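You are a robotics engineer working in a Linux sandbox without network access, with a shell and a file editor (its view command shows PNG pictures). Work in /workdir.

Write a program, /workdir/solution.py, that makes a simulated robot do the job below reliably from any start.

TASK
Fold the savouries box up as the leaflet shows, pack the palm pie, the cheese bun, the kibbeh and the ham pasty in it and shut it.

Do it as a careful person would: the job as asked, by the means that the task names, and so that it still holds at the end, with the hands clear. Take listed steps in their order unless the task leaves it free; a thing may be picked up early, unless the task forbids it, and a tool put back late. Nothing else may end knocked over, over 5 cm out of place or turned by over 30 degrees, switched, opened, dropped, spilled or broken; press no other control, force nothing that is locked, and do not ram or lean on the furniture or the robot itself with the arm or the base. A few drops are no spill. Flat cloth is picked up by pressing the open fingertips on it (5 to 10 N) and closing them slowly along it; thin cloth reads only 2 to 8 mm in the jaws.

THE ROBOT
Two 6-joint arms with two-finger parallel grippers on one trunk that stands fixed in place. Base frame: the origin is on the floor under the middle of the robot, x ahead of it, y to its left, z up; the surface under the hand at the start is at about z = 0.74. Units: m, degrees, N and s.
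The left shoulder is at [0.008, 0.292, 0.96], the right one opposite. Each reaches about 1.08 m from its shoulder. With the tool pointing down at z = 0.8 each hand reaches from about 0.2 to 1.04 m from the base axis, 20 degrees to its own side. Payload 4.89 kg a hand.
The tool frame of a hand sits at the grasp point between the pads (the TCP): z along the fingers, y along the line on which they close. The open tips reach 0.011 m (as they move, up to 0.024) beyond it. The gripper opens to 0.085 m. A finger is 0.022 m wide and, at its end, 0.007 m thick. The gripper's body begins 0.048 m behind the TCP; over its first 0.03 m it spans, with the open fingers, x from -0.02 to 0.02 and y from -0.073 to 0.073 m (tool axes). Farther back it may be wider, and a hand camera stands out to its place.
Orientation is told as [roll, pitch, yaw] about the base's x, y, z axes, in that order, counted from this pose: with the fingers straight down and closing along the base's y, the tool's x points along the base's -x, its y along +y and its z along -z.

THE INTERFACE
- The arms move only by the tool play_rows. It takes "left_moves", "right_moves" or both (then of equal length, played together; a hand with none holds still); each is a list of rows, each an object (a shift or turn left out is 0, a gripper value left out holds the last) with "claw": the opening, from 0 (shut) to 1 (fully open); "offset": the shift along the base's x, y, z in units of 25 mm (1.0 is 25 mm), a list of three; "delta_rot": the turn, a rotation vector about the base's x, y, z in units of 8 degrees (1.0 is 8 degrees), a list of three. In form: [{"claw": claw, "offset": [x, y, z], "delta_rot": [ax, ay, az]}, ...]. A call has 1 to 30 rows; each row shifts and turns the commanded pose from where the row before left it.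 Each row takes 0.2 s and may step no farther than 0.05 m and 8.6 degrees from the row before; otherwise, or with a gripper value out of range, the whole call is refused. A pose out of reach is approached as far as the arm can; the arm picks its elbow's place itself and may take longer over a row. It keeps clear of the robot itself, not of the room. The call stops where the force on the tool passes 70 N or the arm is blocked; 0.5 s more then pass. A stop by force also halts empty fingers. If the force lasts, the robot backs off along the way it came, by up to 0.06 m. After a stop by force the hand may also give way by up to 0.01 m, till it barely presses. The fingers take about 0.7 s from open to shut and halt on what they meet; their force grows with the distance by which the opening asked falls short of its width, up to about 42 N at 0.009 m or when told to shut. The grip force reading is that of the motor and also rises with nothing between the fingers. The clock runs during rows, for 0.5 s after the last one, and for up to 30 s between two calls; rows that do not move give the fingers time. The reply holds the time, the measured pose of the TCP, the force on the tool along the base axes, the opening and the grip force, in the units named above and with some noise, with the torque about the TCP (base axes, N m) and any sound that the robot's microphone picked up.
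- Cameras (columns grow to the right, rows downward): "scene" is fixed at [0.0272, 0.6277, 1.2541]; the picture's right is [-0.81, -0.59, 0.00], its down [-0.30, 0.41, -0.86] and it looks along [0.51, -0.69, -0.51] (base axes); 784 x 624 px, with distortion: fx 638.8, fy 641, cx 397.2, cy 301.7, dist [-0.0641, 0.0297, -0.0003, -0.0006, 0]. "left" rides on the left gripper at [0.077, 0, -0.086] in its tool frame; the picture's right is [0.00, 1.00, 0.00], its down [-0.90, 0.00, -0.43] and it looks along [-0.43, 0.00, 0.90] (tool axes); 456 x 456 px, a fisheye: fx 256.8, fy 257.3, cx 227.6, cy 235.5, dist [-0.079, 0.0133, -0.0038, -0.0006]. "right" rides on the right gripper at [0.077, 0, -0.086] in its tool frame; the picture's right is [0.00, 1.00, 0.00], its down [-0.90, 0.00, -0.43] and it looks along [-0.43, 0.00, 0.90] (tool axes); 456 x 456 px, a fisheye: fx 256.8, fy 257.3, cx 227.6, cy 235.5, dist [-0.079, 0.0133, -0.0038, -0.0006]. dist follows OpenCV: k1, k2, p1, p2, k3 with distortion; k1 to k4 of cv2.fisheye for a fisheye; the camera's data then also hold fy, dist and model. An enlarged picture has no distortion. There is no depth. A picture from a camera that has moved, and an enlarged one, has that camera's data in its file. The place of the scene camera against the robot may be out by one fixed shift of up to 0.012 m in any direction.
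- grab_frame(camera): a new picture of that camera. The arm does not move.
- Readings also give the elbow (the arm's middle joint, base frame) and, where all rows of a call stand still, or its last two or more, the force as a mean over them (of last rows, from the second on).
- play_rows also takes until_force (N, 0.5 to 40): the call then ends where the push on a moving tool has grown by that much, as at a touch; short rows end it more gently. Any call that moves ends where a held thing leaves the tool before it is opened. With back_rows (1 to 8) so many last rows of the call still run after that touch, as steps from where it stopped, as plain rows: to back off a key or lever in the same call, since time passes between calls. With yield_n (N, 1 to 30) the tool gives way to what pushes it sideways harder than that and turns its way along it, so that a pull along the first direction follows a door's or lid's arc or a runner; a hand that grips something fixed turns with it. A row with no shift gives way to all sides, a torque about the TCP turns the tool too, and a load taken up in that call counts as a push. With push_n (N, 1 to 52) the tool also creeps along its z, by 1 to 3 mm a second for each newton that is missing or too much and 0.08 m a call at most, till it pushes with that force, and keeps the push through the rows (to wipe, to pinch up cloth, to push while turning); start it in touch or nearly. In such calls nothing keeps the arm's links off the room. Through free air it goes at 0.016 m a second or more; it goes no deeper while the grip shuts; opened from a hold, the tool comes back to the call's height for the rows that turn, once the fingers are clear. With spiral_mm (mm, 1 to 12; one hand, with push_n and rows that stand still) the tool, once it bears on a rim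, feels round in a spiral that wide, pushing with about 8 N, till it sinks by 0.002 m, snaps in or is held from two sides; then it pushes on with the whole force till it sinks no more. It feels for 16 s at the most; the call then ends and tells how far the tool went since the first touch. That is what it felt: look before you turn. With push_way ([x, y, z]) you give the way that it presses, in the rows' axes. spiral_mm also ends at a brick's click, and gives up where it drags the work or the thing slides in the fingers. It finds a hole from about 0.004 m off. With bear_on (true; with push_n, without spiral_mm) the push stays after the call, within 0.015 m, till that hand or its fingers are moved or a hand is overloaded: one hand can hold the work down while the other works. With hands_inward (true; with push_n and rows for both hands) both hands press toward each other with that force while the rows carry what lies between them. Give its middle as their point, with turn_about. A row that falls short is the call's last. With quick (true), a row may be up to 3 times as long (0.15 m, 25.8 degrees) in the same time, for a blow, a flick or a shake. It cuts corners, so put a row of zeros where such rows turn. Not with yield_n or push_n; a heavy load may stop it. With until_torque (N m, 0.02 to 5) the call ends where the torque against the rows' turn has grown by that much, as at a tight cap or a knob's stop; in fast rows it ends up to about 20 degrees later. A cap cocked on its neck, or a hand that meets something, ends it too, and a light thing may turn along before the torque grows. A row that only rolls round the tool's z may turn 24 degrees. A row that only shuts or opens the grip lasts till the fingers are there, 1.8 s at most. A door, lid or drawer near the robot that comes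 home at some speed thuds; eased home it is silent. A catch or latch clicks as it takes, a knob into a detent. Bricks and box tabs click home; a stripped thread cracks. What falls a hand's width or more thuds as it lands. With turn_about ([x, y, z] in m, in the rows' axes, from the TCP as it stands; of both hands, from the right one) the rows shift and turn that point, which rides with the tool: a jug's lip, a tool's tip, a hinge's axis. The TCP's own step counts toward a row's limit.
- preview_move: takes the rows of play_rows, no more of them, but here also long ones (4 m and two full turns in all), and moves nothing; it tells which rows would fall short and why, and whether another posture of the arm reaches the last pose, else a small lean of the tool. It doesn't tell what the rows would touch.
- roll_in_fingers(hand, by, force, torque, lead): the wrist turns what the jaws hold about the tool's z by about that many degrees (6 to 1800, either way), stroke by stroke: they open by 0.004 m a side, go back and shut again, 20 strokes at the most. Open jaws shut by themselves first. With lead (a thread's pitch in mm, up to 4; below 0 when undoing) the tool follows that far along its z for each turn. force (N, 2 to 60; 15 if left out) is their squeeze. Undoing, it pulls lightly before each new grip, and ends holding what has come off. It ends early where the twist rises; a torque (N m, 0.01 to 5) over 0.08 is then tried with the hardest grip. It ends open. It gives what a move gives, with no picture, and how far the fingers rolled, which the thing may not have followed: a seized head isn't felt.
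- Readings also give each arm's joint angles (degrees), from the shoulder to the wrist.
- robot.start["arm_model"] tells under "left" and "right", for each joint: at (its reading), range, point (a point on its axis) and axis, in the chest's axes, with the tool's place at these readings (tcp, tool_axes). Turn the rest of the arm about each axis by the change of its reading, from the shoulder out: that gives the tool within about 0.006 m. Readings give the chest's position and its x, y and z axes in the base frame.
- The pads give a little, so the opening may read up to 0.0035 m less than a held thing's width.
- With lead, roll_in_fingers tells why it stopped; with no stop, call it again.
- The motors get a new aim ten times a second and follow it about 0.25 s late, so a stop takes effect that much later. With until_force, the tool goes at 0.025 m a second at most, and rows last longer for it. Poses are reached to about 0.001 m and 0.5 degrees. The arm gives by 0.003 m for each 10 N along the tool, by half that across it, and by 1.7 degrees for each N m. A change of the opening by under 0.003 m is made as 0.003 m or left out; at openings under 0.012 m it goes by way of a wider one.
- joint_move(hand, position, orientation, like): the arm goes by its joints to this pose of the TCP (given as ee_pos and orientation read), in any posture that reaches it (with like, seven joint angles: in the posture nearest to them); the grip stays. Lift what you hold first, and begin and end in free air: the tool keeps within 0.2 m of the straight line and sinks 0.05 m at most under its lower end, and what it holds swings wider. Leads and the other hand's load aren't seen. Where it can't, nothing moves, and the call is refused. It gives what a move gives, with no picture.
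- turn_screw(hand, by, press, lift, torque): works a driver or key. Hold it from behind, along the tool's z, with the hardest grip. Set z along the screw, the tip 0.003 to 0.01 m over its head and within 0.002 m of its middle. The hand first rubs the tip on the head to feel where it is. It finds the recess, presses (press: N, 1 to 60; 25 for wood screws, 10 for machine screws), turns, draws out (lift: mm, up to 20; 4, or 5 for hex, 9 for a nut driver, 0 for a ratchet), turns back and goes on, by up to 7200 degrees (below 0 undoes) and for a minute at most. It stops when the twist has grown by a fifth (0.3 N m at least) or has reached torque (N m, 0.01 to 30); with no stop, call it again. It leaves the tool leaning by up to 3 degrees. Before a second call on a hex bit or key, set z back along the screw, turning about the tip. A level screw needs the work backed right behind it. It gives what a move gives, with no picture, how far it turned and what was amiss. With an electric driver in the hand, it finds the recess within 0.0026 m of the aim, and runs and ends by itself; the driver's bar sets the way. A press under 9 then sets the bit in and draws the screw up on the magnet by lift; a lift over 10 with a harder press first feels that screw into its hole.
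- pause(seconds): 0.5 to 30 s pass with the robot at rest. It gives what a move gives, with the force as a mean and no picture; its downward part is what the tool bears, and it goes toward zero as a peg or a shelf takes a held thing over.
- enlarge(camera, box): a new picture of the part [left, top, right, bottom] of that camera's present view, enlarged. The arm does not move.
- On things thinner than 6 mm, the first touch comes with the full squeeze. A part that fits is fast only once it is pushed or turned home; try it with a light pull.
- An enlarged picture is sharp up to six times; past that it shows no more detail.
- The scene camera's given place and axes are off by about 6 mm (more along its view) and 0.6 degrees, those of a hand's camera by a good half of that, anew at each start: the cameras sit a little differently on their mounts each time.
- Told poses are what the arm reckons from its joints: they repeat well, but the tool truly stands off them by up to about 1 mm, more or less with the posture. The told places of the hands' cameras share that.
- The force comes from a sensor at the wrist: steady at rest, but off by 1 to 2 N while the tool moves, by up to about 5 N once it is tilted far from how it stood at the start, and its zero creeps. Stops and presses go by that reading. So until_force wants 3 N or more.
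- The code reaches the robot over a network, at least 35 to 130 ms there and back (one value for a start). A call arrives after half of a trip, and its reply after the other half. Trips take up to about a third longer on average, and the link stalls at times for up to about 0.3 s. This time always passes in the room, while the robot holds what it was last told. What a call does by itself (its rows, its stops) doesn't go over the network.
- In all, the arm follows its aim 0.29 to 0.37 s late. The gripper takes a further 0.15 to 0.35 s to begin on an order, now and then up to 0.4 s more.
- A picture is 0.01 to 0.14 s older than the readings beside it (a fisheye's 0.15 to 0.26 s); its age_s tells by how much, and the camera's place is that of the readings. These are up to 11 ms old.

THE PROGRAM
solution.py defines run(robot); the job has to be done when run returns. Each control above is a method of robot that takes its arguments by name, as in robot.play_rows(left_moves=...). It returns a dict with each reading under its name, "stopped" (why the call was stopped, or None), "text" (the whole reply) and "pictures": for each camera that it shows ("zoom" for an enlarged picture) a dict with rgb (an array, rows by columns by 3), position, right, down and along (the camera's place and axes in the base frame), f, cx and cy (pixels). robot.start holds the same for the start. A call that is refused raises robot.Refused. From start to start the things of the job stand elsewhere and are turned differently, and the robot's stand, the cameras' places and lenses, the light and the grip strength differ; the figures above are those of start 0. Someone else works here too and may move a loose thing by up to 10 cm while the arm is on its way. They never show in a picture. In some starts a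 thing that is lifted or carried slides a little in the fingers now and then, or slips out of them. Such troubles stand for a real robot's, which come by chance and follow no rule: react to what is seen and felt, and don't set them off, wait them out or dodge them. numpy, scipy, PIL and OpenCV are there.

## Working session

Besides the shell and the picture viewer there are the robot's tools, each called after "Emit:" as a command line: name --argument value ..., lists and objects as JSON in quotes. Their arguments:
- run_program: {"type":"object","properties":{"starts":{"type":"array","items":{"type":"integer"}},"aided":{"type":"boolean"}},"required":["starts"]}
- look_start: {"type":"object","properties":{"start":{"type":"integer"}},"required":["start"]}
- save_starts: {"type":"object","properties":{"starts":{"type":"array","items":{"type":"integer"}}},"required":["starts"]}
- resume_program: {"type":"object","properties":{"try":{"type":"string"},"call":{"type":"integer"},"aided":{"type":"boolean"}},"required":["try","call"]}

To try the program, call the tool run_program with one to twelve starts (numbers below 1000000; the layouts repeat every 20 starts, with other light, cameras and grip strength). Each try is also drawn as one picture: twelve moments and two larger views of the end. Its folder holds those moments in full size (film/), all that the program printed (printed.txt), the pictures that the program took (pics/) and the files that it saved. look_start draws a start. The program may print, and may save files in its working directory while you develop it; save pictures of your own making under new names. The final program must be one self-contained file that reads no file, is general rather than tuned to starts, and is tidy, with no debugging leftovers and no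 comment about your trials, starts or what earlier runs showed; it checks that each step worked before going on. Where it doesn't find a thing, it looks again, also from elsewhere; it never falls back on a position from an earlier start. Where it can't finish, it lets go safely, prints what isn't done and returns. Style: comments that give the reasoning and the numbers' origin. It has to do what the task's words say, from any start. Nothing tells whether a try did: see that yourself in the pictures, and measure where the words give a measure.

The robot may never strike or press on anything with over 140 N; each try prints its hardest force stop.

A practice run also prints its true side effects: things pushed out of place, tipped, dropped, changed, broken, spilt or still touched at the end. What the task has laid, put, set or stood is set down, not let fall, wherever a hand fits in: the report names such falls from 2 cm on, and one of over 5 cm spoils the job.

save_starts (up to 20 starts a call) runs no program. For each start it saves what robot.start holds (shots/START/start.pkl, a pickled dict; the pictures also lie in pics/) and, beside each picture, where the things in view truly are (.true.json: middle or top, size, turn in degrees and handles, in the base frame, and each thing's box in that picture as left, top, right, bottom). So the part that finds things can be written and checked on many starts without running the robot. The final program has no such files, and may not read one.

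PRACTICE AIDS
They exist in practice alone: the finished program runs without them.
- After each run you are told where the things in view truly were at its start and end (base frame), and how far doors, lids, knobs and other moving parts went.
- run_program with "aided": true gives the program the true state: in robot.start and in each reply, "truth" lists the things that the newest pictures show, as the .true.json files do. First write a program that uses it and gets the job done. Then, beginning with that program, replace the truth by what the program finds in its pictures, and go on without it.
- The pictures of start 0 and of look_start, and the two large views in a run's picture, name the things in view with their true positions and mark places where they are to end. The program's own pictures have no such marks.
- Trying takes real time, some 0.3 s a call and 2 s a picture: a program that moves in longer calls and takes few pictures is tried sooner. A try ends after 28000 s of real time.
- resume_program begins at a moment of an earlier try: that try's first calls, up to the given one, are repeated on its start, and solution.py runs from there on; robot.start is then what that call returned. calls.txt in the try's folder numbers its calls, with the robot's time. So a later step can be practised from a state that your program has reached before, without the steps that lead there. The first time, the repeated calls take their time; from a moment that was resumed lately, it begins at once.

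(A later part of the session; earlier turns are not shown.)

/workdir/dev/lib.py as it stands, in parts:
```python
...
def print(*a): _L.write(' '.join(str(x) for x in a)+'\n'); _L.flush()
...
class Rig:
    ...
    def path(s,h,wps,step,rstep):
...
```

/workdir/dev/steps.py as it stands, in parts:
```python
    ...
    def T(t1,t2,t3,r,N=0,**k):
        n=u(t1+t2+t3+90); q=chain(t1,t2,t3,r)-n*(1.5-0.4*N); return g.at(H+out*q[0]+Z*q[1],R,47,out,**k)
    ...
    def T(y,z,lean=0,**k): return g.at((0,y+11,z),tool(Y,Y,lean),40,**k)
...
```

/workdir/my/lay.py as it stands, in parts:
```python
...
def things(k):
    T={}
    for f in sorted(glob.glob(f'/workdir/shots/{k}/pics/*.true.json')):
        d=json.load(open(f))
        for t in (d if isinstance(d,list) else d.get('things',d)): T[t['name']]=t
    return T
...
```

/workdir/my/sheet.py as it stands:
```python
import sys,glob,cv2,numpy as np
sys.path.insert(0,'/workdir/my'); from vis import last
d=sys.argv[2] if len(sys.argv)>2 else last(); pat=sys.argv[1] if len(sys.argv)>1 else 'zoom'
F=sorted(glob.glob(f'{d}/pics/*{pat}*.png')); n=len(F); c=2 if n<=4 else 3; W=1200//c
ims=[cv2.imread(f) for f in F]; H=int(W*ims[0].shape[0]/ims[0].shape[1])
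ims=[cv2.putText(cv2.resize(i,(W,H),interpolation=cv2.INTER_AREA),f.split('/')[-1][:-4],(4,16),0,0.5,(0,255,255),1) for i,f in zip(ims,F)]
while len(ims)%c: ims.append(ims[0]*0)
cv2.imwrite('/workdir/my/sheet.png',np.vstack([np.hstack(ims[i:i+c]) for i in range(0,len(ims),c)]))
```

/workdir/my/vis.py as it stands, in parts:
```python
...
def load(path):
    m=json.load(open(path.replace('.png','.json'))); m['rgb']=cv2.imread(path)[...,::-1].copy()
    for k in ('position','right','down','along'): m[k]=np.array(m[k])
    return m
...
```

Emit:
run_program --starts '[13,24]' --aided true

```text
start 13: the program ran to its end; ended at 125 s after 79 calls; force stops 0; side effects: none; picture: runs/042_start13/film.png
truly, at the start (base frame, m): savouries box middle [0.572, 0.192, 0.741], turned -9.0 degrees; palm pie middle [0.542, -0.215, 0.758], turned -3.0 degrees; savouries box inside top [0.572, 0.193, 0.743], turned -9.0 degrees; cheese bun middle [0.625, -0.219, 0.758], turned -3.0 degrees; kibbeh middle [0.546, -0.131, 0.758], turned 77.0 degrees; ham pasty middle [0.629, -0.135, 0.755], turned 97.0 degrees; savouries box front wall middle [0.555, 0.085, 0.741], turned to -0.0 degrees (shut 90.0, open 0.0); savouries box wall top middle [0.55, 0.055, 0.741], turned to -0.0 degrees (shut 90.0, open 0.0); savouries box left side middle [0.465, 0.209, 0.741], turned to -0.0 degrees (shut 90.0, open 0.0); savouries box left front ear middle [0.448, 0.102, 0.741], turned to -0.0 degrees (shut 90.0, open 0.0); savouries box inner wall middle [0.546, 0.026, 0.741], turned to -0.0 degrees (shut 90.0, open 0.0); savouries box right side middle [0.679, 0.174, 0.741], turned to -0.0 degrees (shut 90.0, open 0.0); savouries box right front ear middle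 [0.662, 0.068, 0.741], turned to -0.0 degrees (shut 90.0, open 0.0); savouries box back wall middle [0.589, 0.298, 0.741], turned to -0.0 degrees (shut 90.0, open 0.0); savouries box left back ear middle [0.482, 0.315, 0.741], turned to 0.0 degrees (shut 90.0, open 0.0); small baking tray middle [0.586, -0.175, 0.744], turned -3.0 degrees
truly, at the end (base frame, m): savouries box middle [0.572, 0.192, 0.741], turned -9.0 degrees; palm pie middle [0.542, -0.215, 0.758], turned -3.0 degrees; savouries box inside top [0.572, 0.193, 0.743], turned -9.0 degrees; cheese bun middle [0.596, -0.223, 0.758], turned -18.0 degrees; kibbeh middle [0.546, -0.131, 0.758], turned 77.0 degrees; ham pasty middle [0.628, -0.135, 0.755], turned 97.0 degrees; small baking tray middle [0.586, -0.175, 0.744], turned -3.0 degrees; savouries box inner wall middle [0.546, 0.026, 0.741], turned to -0.0 degrees (shut 90.0, open 0.0); savouries box wall top middle [0.55, 0.055, 0.741], turned to -0.0 degrees (shut 90.0, open 0.0); savouries box right front ear middle [0.662, 0.068, 0.741], turned to -0.0 degrees (shut 90.0, open 0.0); savouries box front wall middle [0.555, 0.085, 0.741], turned to -0.0 degrees (shut 90.0, open 0.0); savouries box left side middle [0.465, 0.209, 0.741], turned to -0.0 degrees (shut 90.0, open 0.0); savouries box left front ear middle [0.448, 0.102, 0.741], turned to -0.0 degrees (shut 90.0, open 0.0); savouries box right side middle [0.679, 0.174, 0.741], turned to -0.0 degrees (shut 90.0, open 0.0); savouries box back wall middle [0.589, 0.298, 0.741], turned to -0.0 degrees (shut 90.0, open 0.0); savouries box left back ear middle [0.482, 0.315, 0.741], turned to 0.0 degrees (shut 90.0, open 0.0)
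truly, parts that move: savouries box front wall turns from 90 (shut) to 0 (open) degrees: -0 at the start, -0 to -0 on the way, -0 at the end; savouries box wall top turns from 90 (shut) to 0 (open) degrees: -0 at the start, -0 to -0 on the way, -0 at the end; savouries box left side turns from 90 (shut) to 0 (open) degrees: -0 at the start, -0 to -0 on the way, -0 at the end; savouries box left front ear turns from 90 (shut) to 0 (open) degrees: -0 at the start, -0 to -0 on the way, -0 at the end; savouries box inner wall turns from 90 (shut) to 0 (open) degrees: -0 at the start, -0 to -0 on the way, -0 at the end; savouries box right side turns from 90 (shut) to 0 (open) degrees: -0 at the start, -0 to -0 on the way, -0 at the end; savouries box right front ear turns from 90 (shut) to 0 (open) degrees: -0 at the start, -0 to -0 on the way, -0 at the end; savouries box back wall turns from 90 (shut) to 0 (open) degrees: -0 at the start, -0 to -0 on the way, -0 at the end

start 24: the program ran to its end; ended at 127 s after 89 calls; force stops 0; side effects: none; picture: runs/042_start24/film.png
truly, at the start (base frame, m): savouries box middle [0.435, 0.199, 0.741], turned 41.0 degrees; palm pie middle [0.561, -0.249, 0.758], turned 88.0 degrees; savouries box inside top [0.434, 0.2, 0.743], turned 41.0 degrees; cheese bun middle [0.565, -0.165, 0.758], turned 88.0 degrees; kibbeh middle [0.477, -0.245, 0.758], turned 168.0 degrees; ham pasty middle [0.48, -0.162, 0.755], turned -172.0 degrees; savouries box leaflet middle [0.766, 0.234, 0.873], turned -73.0 degrees; savouries box right front ear middle [0.588, 0.189, 0.741], turned to -0.0 degrees (shut 90.0, open 0.0); savouries box right side middle [0.517, 0.27, 0.741], turned to -0.0 degrees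 (shut 90.0, open 0.0); savouries box wall top middle [0.526, 0.095, 0.741], turned to -0.0 degrees (shut 90.0, open 0.0); savouries box front wall middle [0.507, 0.117, 0.741], turned to -0.0 degrees (shut 90.0, open 0.0); savouries box inner wall middle [0.546, 0.072, 0.741], turned to -0.0 degrees (shut 90.0, open 0.0); small baking tray middle [0.52, -0.205, 0.744], turned 88.0 degrees; savouries box right back ear middle [0.446, 0.351, 0.741], turned to 0.0 degrees (shut 90.0, open 0.0); savouries box left front ear middle [0.425, 0.047, 0.741], turned to -0.0 degrees (shut 90.0, open 0.0); savouries box back wall middle [0.364, 0.28, 0.741], turned to -0.0 degrees (shut 90.0, open 0.0)
truly, at the end (base frame, m): savouries box middle [0.435, 0.199, 0.741], turned 41.0 degrees; palm pie middle [0.561, -0.248, 0.758], turned 88.0 degrees; savouries box inside top [0.434, 0.2, 0.743], turned 41.0 degrees; cheese bun middle [0.565, -0.166, 0.758], turned 88.0 degrees; kibbeh middle [0.476, -0.245, 0.758], turned 167.0 degrees; ham pasty middle [0.481, -0.161, 0.755], turned -172.0 degrees; small baking tray middle [0.52, -0.205, 0.744], turned 88.0 degrees; savouries box leaflet middle [0.766, 0.234, 0.873], turned -73.0 degrees; savouries box left front ear middle [0.425, 0.047, 0.741], turned to -0.0 degrees (shut 90.0, open 0.0); savouries box right front ear middle [0.588, 0.189, 0.741], turned to -0.0 degrees (shut 90.0, open 0.0); savouries box inner wall middle [0.546, 0.072, 0.741], turned to -0.0 degrees (shut 90.0, open 0.0); savouries box wall top middle [0.526, 0.095, 0.741], turned to -0.0 degrees (shut 90.0, open 0.0); savouries box right side middle [0.517, 0.27, 0.741], turned to -0.0 degrees (shut 90.0, open 0.0); savouries box front wall middle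 [0.507, 0.117, 0.741], turned to -0.0 degrees (shut 90.0, open 0.0); savouries box left side middle [0.354, 0.128, 0.741], turned to -0.0 degrees (shut 90.0, open 0.0); savouries box right back ear middle [0.446, 0.351, 0.741], turned to 0.0 degrees (shut 90.0, open 0.0)
truly, parts that move: savouries box right front ear turns from 90 (shut) to 0 (open) degrees: -0 at the start, -0 to -0 on the way, -0 at the end; savouries box right side turns from 90 (shut) to 0 (open) degrees: -0 at the start, -0 to -0 on the way, -0 at the end; savouries box wall top turns from 90 (shut) to 0 (open) degrees: -0 at the start, -0 to -0 on the way, -0 at the end; savouries box front wall turns from 90 (shut) to 0 (open) degrees: -0 at the start, -0 to -0 on the way, -0 at the end; savouries box inner wall turns from 90 (shut) to 0 (open) degrees: -0 at the start, -0 to -0 on the way, -0 at the end; savouries box right back ear turns from 90 (shut) to 0 (open) degrees: 0 at the start, 0 to 0 on the way, 0 at the end; savouries box left front ear turns from 90 (shut) to 0 (open) degrees: -0 at the start, -0 to -0 on the way, -0 at the end; savouries box back wall turns from 90 (shut) to 0 (open) degrees: -0 at the start, -0 to -0 on the way, -0 at the end
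```

```bash
cd /workdir; for d in $(ls -d runs/*|tail -2); do echo $d; cat $d/log.txt; done; python3 my/sheet.py right
```

```text
runs/042_start13
palm pie 53.0 16:16.2/0.0 2:2.1/0.0 1:1.0/0.1 0:0.3/0.0 -1:-0.5/0.1 -2:-1.6/0.3 -3:-4.2/1.6 -4:-3.8/1.6 up:-3.8/1.4 dFz -2.5 z 0.787 [0.054, 0.053, 0.028]
cheese bun 45.0 16:18.3/2.0 2:1.6/0.0 1:0.5/0.0 0:-0.2/0.1 -1:-1.3/0.1 -2:-2.1/0.1 -3:-3.6/0.1 -4:-4.3/0.1 up:-4.3/0.0 dFz -0.3 z 0.758 [0.045, 0.045, 0.029]
kibbeh 33.0 16:15.8/0.0 2:1.8/0.1 1:0.7/0.1 0:-0.1/0.0 -1:-0.4/1.8 -2:-1.2/2.0 up:-1.2/1.8 dFz -1.0 z 0.788 [0.062, 0.033, 0.029]
ham pasty 37.0 16:15.5/0.1 2:1.5/0.1 1:0.7/0.1 0:-0.4/0.5 -1:-0.7/1.6 -2:-0.7/3.3 -3:-1.1/4.9 -4:-1.5/9.1 up:-1.5/9.5 dFz -1.8 z 0.785 [0.062, 0.037, 0.023]
runs/042_start24
   ! stopped in row 3 (right hand): the held thing left the tool; the commanded pose is now the measured one
   ! stopped in row 3 (right hand): the held thing left the tool; the commanded pose is now the measured one
   ! stopped in row 3 (right hand): the held thing left the tool; the commanded pose is now the measured one
palm pie 53.0 16:16.2/0.1 2:2.3/0.0 1:1.0/0.0 0:0.2/0.1 -1:-0.6/0.3 -2:-1.3/0.6 -3:-1.9/2.6 -4:-3.4/0.7 up:-3.4/0.7 dFz -0.6 z 0.788 [0.054, 0.053, 0.028]
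   ! stopped in row 3 (right hand): the held thing left the tool; the commanded pose is now the measured one
   ! stopped in row 1 (right hand): the held thing left the tool; the commanded pose is now the measured one
cheese bun 45.0 16:15.4/0.1 2:1.4/0.0 1:0.6/0.1 0:-0.2/0.1 -1:-0.9/0.6 -2:-1.5/1.0 -3:-2.6/1.1 -4:-3.4/6.2 up:-3.0/1.1 dFz -0.2 z 0.789 [0.045, 0.045, 0.029]
   ! stopped in row 3 (right hand): the held thing left the tool; the commanded pose is now the measured one
kibbeh 33.0 16:15.5/0.1 2:1.4/0.2 1:0.6/0.0 0:-0.1/0.3 -1:-0.5/0.8 -2:-0.5/1.4 up:-0.5/1.9 dFz -0.9 z 0.788 [0.062, 0.033, 0.029]
ham pasty 37.0 16:15.8/0.1 2:1.8/0.1 1:0.6/0.1 0:-0.1/0.1 -1:-0.1/1.3 -2:-0.5/3.1 -3:-1.1/5.1 -4:-1.1/5.1 -5:-1.5/8.3 -6:-1.5/11.7 up:-1.5/11.6 dFz -1.3 z 0.786 [0.062, 0.037, 0.023]
```

```bash
cd /workdir
python3 - <<'E'
import cv2,glob,numpy as np
F=sorted(glob.glob('/workdir/runs/042_start13/pics/*right.png'))+sorted(glob.glob('/workdir/runs/042_start24/pics/*right.png'))
print(len(F))
ims=[cv2.resize(cv2.imread(f),(380,380),interpolation=cv2.INTER_AREA) for f in F[1:6]+F[-6:-1]]
cv2.imwrite('/workdir/my/sheet.png',np.vstack([np.hstack(ims[:5]),np.hstack(ims[5:])]))
E
```

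```text
14
```

View /workdir/my/sheet.png

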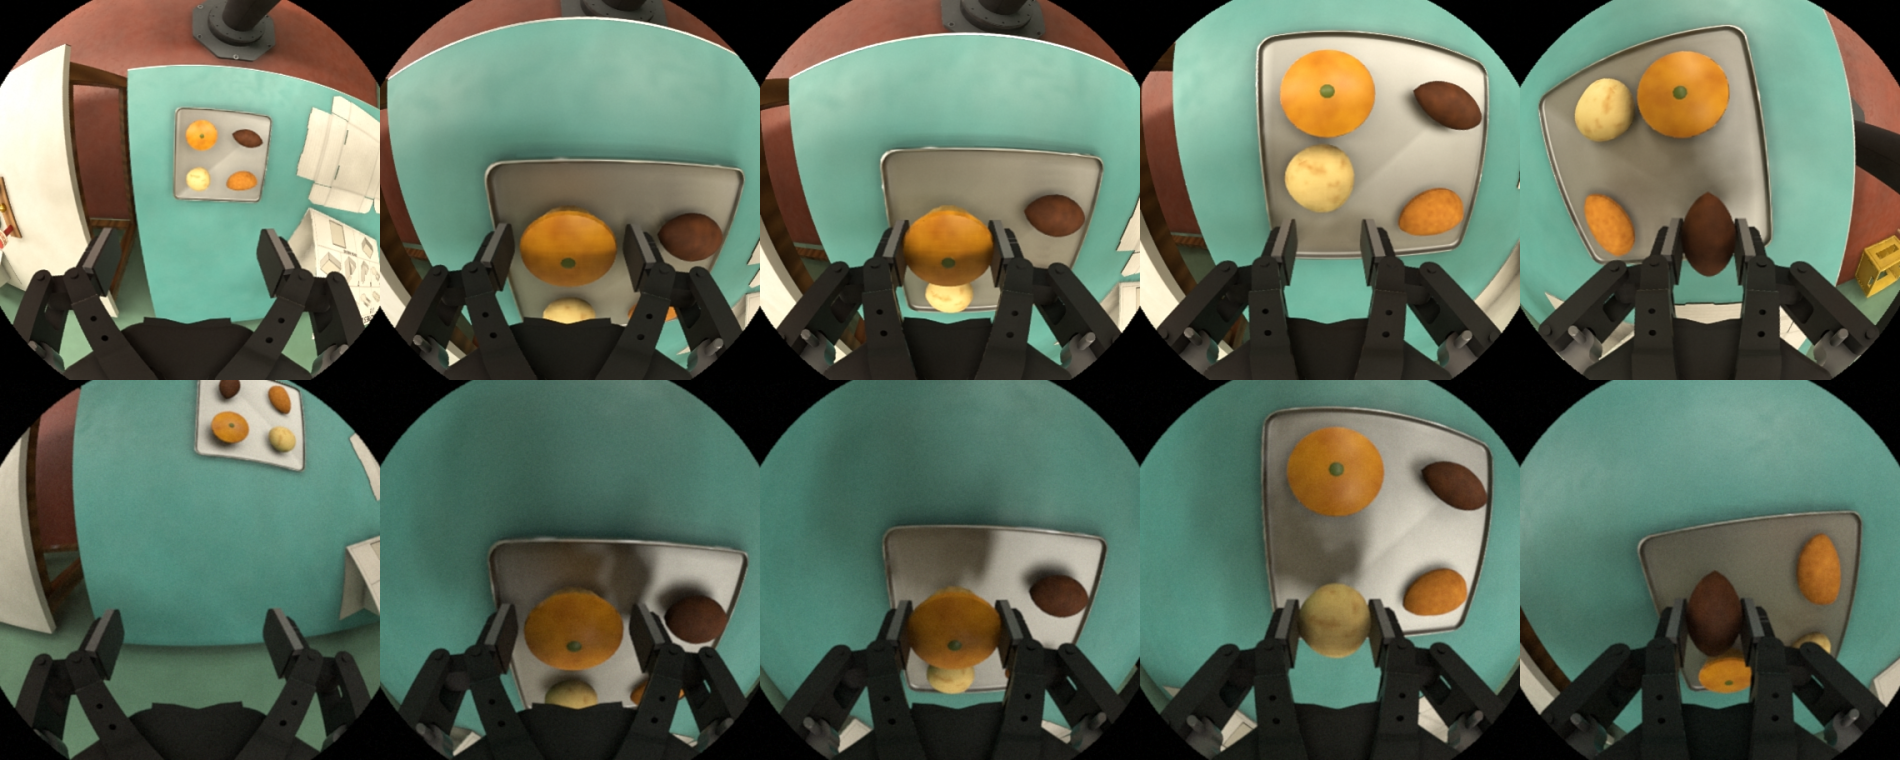

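```bash
cd /workdir; python3 - <<'E'
import sys,pickle,numpy as np; sys.path.insert(0,'my')
from lay import things
for k in range(20):
    s=pickle.load(open(f'shots/{k}/start.pkl','rb')); T=things(k); b=T['savouries box']
    print(k,b['foot_top_z'],b['size'][0],'L',np.round(s['left_ee_pos'],2),np.round(s['left_orientation']),'R',np.round(s['right_ee_pos'],2),np.round(s['right_orientation']),s['arm_model']['left']['point'][0],[T[n]['size'][1] for n in ('palm pie','cheese bun','kibbeh','ham pasty') if n in T],s['pictures']['scene']['rgb'].shape[:2],np.round(s['chest position'],3))
print({k:(v if k!='rgb' else v.dtype) for k,v in s['pictures']['left'].items()})
print([t for n,t in things(1).items() if 'leaflet' in n])
E
```

```text
0 [0.74, 0.743] 0.163 L [0.65 0.04 0.98] [0. 0. 0.] R [ 0.43 -0.54  1.08] [ 0. -0.  0.] [0.06, 0.42, 0.0] [0.053, 0.045, 0.033, 0.037] (624, 784) [ 0.   -0.    0.96]
1 [0.74, 0.743] 0.163 L [0.67 0.24 1.03] [0. 0. 0.] R [ 0.71 -0.26  0.98] [0. 0. 0.] [0.06, 0.42, 0.0] [0.053, 0.045, 0.033, 0.037] (624, 784) [-0.    0.    0.96]
2 [0.74, 0.743] 0.163 L [0.58 0.14 1.02] [-0.  0.  0.] R [ 0.58 -0.3   0.99] [-0.  0.  0.] [0.06, 0.42, 0.0] [0.053, 0.045, 0.033, 0.037] (624, 784) [-0.    0.    0.96]
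3 [0.74, 0.743] 0.163 L [0.56 0.02 1.08] [0. 0. 0.] R [ 0.52 -0.46  0.98] [0. 0. 0.] [0.06, 0.42, 0.0] [0.053, 0.045, 0.033, 0.037] (624, 784) [0.   0.   0.96]
4 [0.74, 0.743] 0.163 L [0.54 0.14 0.99] [0. 0. 0.] R [ 0.5  -0.25  1.05] [0. 0. 0.] [0.06, 0.42, 0.0] [0.053, 0.045, 0.033, 0.037] (624, 784) [-0.    0.    0.96]
5 [0.74, 0.743] 0.163 L [0.58 0.44 1.07] [0. 0. 0.] R [ 0.64 -0.15  1.01] [0. 0. 0.] [0.06, 0.42, 0.0] [0.053, 0.045, 0.033, 0.037] (624, 784) [ 0.   -0.    0.96]
6 [0.74, 0.743] 0.163 L [0.54 0.14 1.06] [ 0. -0.  0.] R [ 0.68 -0.37  1.05] [-0.  0.  0.] [0.06, 0.42, 0.0] [0.053, 0.045, 0.033, 0.037] (624, 784) [-0.   -0.    0.96]
7 [0.74, 0.743] 0.163 L [0.65 0.23 1.  ] [0. 0. 0.] R [ 0.61 -0.32  1.  ] [0. 0. 0.] [0.06, 0.42, 0.0] [0.053, 0.045, 0.033, 0.037] (624, 784) [ 0.   -0.    0.96]
8 [0.74, 0.743] 0.163 L [0.55 0.12 1.02] [0. 0. 0.] R [ 0.53 -0.43  1.02] [0. 0. 0.] [0.06, 0.42, 0.0] [0.053, 0.045, 0.033, 0.037] (624, 784) [ 0.   -0.    0.96]
9 [0.74, 0.743] 0.163 L [0.55 0.1  1.05] [0. 0. 0.] R [ 0.47 -0.44  0.99] [0. 0. 0.] [0.06, 0.42, 0.0] [0.053, 0.045, 0.033, 0.037] (624, 784) [0.   0.   0.96]
10 [0.74, 0.743] 0.163 L [0.61 0.15 1.03] [0. 0. 0.] R [ 0.55 -0.47  1.  ] [ 0. -0.  0.] [0.06, 0.42, 0.0] [0.053, 0.045, 0.033, 0.037] (624, 784) [0.   0.   0.96]
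11 [0.74, 0.743] 0.163 L [0.53 0.19 1.05] [0. 0. 0.] R [ 0.66 -0.39  1.03] [0. 0. 0.] [0.06, 0.42, 0.0] [0.053, 0.045, 0.033, 0.037] (624, 784) [0.   0.   0.96]
12 [0.74, 0.743] 0.163 L [0.59 0.31 1.07] [ 0. -0.  0.] R [ 0.71 -0.27  1.  ] [0. 0. 0.] [0.06, 0.42, 0.0] [0.053, 0.045, 0.033, 0.037] (624, 784) [-0.   -0.    0.96]
13 [0.74, 0.743] 0.163 L [0.54 0.15 0.98] [0. 0. 0.] R [ 0.56 -0.24  1.04] [0. 0. 0.] [0.06, 0.42, 0.0] [0.053, 0.045, 0.033, 0.037] (624, 784) [-0.    0.    0.96]
14 [0.74, 0.743] 0.163 L [0.53 0.19 1.06] [0. 0. 0.] R [ 0.65 -0.32  0.97] [0. 0. 0.] [0.06, 0.42, 0.0] [0.053, 0.045, 0.033, 0.037] (624, 784) [-0.   -0.    0.96]
15 [0.74, 0.743] 0.163 L [0.65 0.24 1.08] [0. 0. 0.] R [ 0.52 -0.22  1.07] [-0.  0.  0.] [0.06, 0.42, 0.0] [0.053, 0.045, 0.033, 0.037] (624, 784) [0.   0.   0.96]
16 [0.74, 0.743] 0.163 L [0.55 0.09 1.02] [0. 0. 0.] R [ 0.44 -0.44  1.03] [ 0. -0. -0.] [0.06, 0.42, 0.0] [0.053, 0.045, 0.033, 0.037] (624, 784) [-0.   -0.    0.96]
17 [0.74, 0.743] 0.163 L [0.65 0.28 1.05] [0. 0. 0.] R [ 0.54 -0.15  1.01] [0. 0. 0.] [0.06, 0.42, 0.0] [0.053, 0.045, 0.033, 0.037] (624, 784) [0.   0.   0.96]
18 [0.74, 0.743] 0.163 L [0.57 0.23 1.04] [0. 0. 0.] R [ 0.68 -0.27  1.07] [0. 0. 0.] [0.06, 0.42, 0.0] [0.053, 0.045, 0.033, 0.037] (624, 784) [-0.    0.    0.96]
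19 [0.74, 0.743] 0.163 L [0.54 0.14 1.03] [0. 0. 0.] R [ 0.6  -0.41  1.03] [0. 0. 0.] [0.06, 0.42, 0.0] [0.053, 0.045, 0.033, 0.037] (624, 784) [0.   0.   0.96]
{'position': array([0.4659, 0.141 , 1.1157]), 'right': array([ 6.e-04,  1.e+00, -4.e-04]), 'down': array([ 9.026e-01, -4.000e-04,  4.305e-01]), 'along': array([ 4.305e-01, -6.000e-04, -9.026e-01]), 'f': 256.8, 'cx': 227.6, 'cy': 235.5, 'fy': 257.3, 'dist': array([-0.079 ,  0.0133, -0.0038, -0.0006]), 'model': 'fisheye', 'age_s': 0.211, 'rgb': dtype('uint8')}
[{'name': 'savouries box leaflet', 'centre': [0.73, 0.177, 0.873], 'size': [0.42, 0.193, 0.265], 'yaw': -88.0, 'tilt': 0, 'foot_top_z': [0.74, 1.005], 'box': [35, 113, 334, 399]}]
```

```bash
cd /workdir && ls && cat dev/lib.py
```

```text
__pycache__
dev
my
pics
runs
shots
solution.py
start0
import numpy as np, time
from scipy.spatial.transform import Rotation as Rot
from scipy.spatial import cKDTree
_L=open('log.txt','w')
def print(*a): _L.write(' '.join(str(x) for x in a)+'\n'); _L.flush()
np.set_printoptions(precision=4,suppress=True,linewidth=200)
R0=np.diag([-1.,1.,-1.])
def V(*a): return np.array(a,float)
X,Y,Z=np.eye(3)
def rv(axis,deg): return Rot.from_rotvec(np.array(axis,float)/np.linalg.norm(axis)*np.radians(deg)).as_matrix()
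def Rz(d): return rv(Z,d)
def cs(d): return np.cos(np.radians(d)),np.sin(np.radians(d))
def ori2R(o): return Rot.from_euler('xyz',o,degrees=True).as_matrix()@R0
def tip(w): return 24.2-56.88+np.sqrt(57.15**2-(w/2-5.5)**2)
def tool(cam,lean=None,deg=0):
    R=np.stack([cam,np.cross(-Z,cam),-Z],1)
    return rv(np.cross(Z,lean),deg)@R if deg else R
def cloud(w):
    t=tip(w); h=w/2; B=[(-55,-30,-15,15,-128,-85),(66,100,-15,15,-122,-86),(38,66,-8,8,-132,-108),(-20,20,-42,42,-100,-52)]
    P=[]
    def box(x0,x1,y0,y1,z0,z1):
        g=np.meshgrid(*[np.linspace(a,b,2+int((b-a)/9)) for a,b in ((x0,x1),(y0,y1),(z0,z1))]); P.append(np.stack([a.ravel() for a in g],1))
    for b in B: box(*b)
    for s in (1,-1):
        n=len(P); box(-11,11,h,h+7,t-38,t); box(-8,8,h+7,h+14,t-42,t-6); box(-14,14,h,h+32,t-58,t-44)
        e=63+w*0.15
        for f in np.linspace(0,1,6): P.append(np.array([[x,(h+32)*(1-f)+e*f,(t-52)*(1-f)+(-72-w*0.3)*f] for x in (-12,12)]))
        for q in P[n:]: q[:,1]*=s
    a,z=np.meshgrid(np.arange(0,6.28,0.3),np.arange(-290,-99,15)); P.append(np.stack([39*np.cos(a).ravel(),39*np.sin(a).ravel(),z.ravel()],1))
    return np.vstack(P)
PIV={'right side':(81.6,0),'left side':(-81.6,0),'front wall':(0,-81.6),'back wall':(0,81.6)}
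FLAT={'lid':((0,134.8),'back wall'),'lid flap':((0,288),'back wall'),'right lid wing':((77,211.6),'back wall'),'left lid wing':((-77,211.6),'back wall'),'inner wall':((0,-141.5),'front wall')}
class Rig:
    def __init__(s,robot):
        s.robot=robot; s.r=robot.start; s.T={}; s.cmd={}; s.w={}; s.calls=0; s.zero={}; s.shown={}; s.slide=15
        s.sync(); s.note(s.r)
        for h in ('left','right'): s.w[h]=min(85,s.r[h+'_gripper_width']*1000)
    def meas(s,h): return np.array(s.r[h+'_ee_pos'])*1000,ori2R(s.r[h+'_orientation'])
    def sync(s,hs=('left','right')):
        for h in hs: s.cmd[h]=s.meas(h)
    def note(s,r):
        s.fresh=set()
        for t in r.get('truth') or []:
            n=t['name'].replace('savouries box ',''); s.T[n]=t; s.fresh.add(n)
    def truebox(s):
        b=s.T['savouries box']; A=[(0,0)]; P=[b['centre'][:2]]
        for n,q in PIV.items():
            if n in s.fresh: A.append(q); P.append(s.T[n]['pivot'][:2])
        for n,(q,par) in FLAT.items():
            if n in s.fresh and s.T[n]['pivot'][2]<0.7425: A.append(q); P.append(s.T[n]['pivot'][:2])
        A=np.array(A,float)@[1,1j]; P=np.array(P)@[1000,1000j]
        r=np.vdot(A-A.mean(),P-P.mean())+3000*np.exp(1j*np.radians(b['yaw'])); r/=abs(r); c=P.mean()-r*A.mean()
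        return V(c.real,c.imag,740),np.degrees(np.angle(r))
    def fix(s): s.c,s.yaw=s.truebox(); s.B=Rz(s.yaw)
    def at(s,p,R,w,finger=None,**k):
        """pose that puts the tip of the pad on the side `finger` (or the middle between the tips) at p, box frame"""
        off=V(0,0,tip(w))
        if finger is not None: off[1]=np.sign(finger@R[:,1])*w/2
        return dict(p=s.c+s.B@(np.array(p,float)-R@off),R=s.B@R,w=w,**k)
    def pt(s,h,finger=None):
        p,Q=s.meas(h); w=s.r[h+'_gripper_width']*1000; off=V(0,0,tip(w))
        if finger is not None: off[1]=np.sign((s.B@finger)@Q[:,1])*w/2
        return (p+Q@off-s.c)@s.B
    def F(s,h): return np.array(s.r[h+'_force'])@s.B
    def ang(s,n): return s.T[n]['now']
    def angles(s):
        ab=lambda n:''.join(w[0] for w in n.split()).upper() if ' ' in n else n
        return ' '.join(f"{ab(n)}={t['now']:.0f}" for n,t in sorted(s.T.items()) if 'now' in t and n in s.fresh and abs(t['now']-s.shown.get(n,0))>1.4 and not s.shown.update({n:t['now']}))
    def mini(s,tag,h=None,finger=None):
        c,yaw=s.truebox(); b=s.T['savouries box']; d=(c-s.c)@s.B
        f=lambda v,n=1:'('+' '.join(f'{x:.{n}f}' for x in v)+')'
        print(f"#{s.calls} {s.r['clock']:.0f}s {tag}",*([f(s.pt(h,finger)),'F'+f(s.F(h)),f"w{s.r[h+'_gripper_width']*1000:.0f}"] if h else []),s.angles(),*(['| box',f([d[0],d[1],yaw-s.yaw])] if max(abs(d[0]),abs(d[1]),abs(yaw-s.yaw)*2)>1.2 else []),f"tilt {b['tilt']}" if b['tilt'] else '')
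        if np.hypot(d[0],d[1])>s.slide: s.snap(); raise SystemExit
    def path(s,h,wps,step,rstep):
        p,R=s.cmd[h]; out=[]
        for w in wps:
            q=w.get('p',p); Q=w.get('R',R)
            if 'd' in w: q=q+s.B@np.array(w['d'],float)
            d=Rot.from_matrix(Q@R.T).as_rotvec()
            n=max(w.get('n',1),int(np.ceil(np.linalg.norm(q-p)/w.get('step',step)-1e-6)),int(np.ceil(np.degrees(np.linalg.norm(d))/rstep-1e-6)))
            for i in range(1,n+1): out.append((p+(q-p)*i/n,Rot.from_rotvec(d*i/n).as_matrix()@R,w.get('w')))
            p,R=q,Q
        return out
    def go(s,moves,step=45,rstep=8.4,**kw):
        P={h:s.path(h,w,step,rstep) for h,w in moves.items() if w}
        n=max(len(v) for v in P.values())
        for v in P.values(): v+= [(v[-1][0],v[-1][1],None)]*(n-len(v))
        W=dict(s.w); worst=(99,0)
        for i in range(n):
            C=[]
            for h in ('left','right'):
                p,R,w=P[h][i] if h in P else (*s.meas(h),None)
                if w is not None: W[h]=w
                C.append(cloud(W[h])@R.T+p)
            if np.linalg.norm(C[0].mean(0)-C[1].mean(0))<330: worst=min(worst,(cKDTree(C[0]).query(C[1],distance_upper_bound=30)[0].min(),i))
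        if worst[0]<14: print(f'   ! hands {worst[0]:.0f} mm apart in row {worst[1]}/{n}')
        i=0
        while i<n:
            a={}
            for h,v in P.items():
                rows=[]; p,R=s.cmd[h]
                for q,Q,w in v[i:i+30]:
                    row={'offset':((q-p)/25).tolist(),'delta_rot':(np.degrees(Rot.from_matrix(Q@R.T).as_rotvec())/8).tolist()}
                    if w is not None and w!=s.w[h]: row['claw']=min(1,w/85.3); s.w[h]=w
                    rows.append(row); p,R=q,Q
                a[h+'_moves']=rows; s.cmd[h]=(p,R)
            s.r=s.robot.play_rows(**a,**kw); s.note(s.r); s.calls+=1
            for l in s.r['text'].split('\n'):
                if not l.startswith(('clock','left_','right_','chest','left joints allow','right joints allow')) and 'changed by as much' not in l and l.strip(): print('   !',l[:230])
            if s.r['stopped'] and 'held thing left' in s.r['text']:
                import re
                k=int(re.search(r'in row (\d+)',s.r['text']).group(1)); i+=k-1
                for h in ('left','right'):
                    if h not in P: P[h]=[(*s.cmd[h],None)]*n
                    ws=[w for _,_,w in P[h][:i+1] if w is not None]
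                    if ws: P[h][i]=(*P[h][i][:2],ws[-1]); s.w[h]=None
                s.sync(); continue
            if s.r['stopped']: s.sync(); return s.r
            if 'out of reach' in s.r['text']: raise RuntimeError('reach')
            i+=30
        return s.r
    def look(s,cam):
        r=s.robot.grab_frame(camera=cam); s.note(r); s.calls+=1; return r['pictures'][cam]
    def zoom(s,cam,box):
        r=s.robot.enlarge(camera=cam,box=[int(x) for x in box]); s.note(r); s.calls+=1; return r['pictures']['zoom']
    def snap(s,p=(0,0,30),r=150):
        m=s.robot.start['pictures'].get('scene') or s.sc; d=(s.c+s.B@V(*p))/1000-m['position']; z=d@m['along']
        u=m['cx']+m['f']*(d@m['right'])/z; v=m['cy']+m['f']*(d@m['down'])/z; k=m['f']*r/1000/z
        s.zoom('scene',[max(0,u-k),max(0,v-k*0.8),min(784,u+k),min(624,v+k*0.8)])
```

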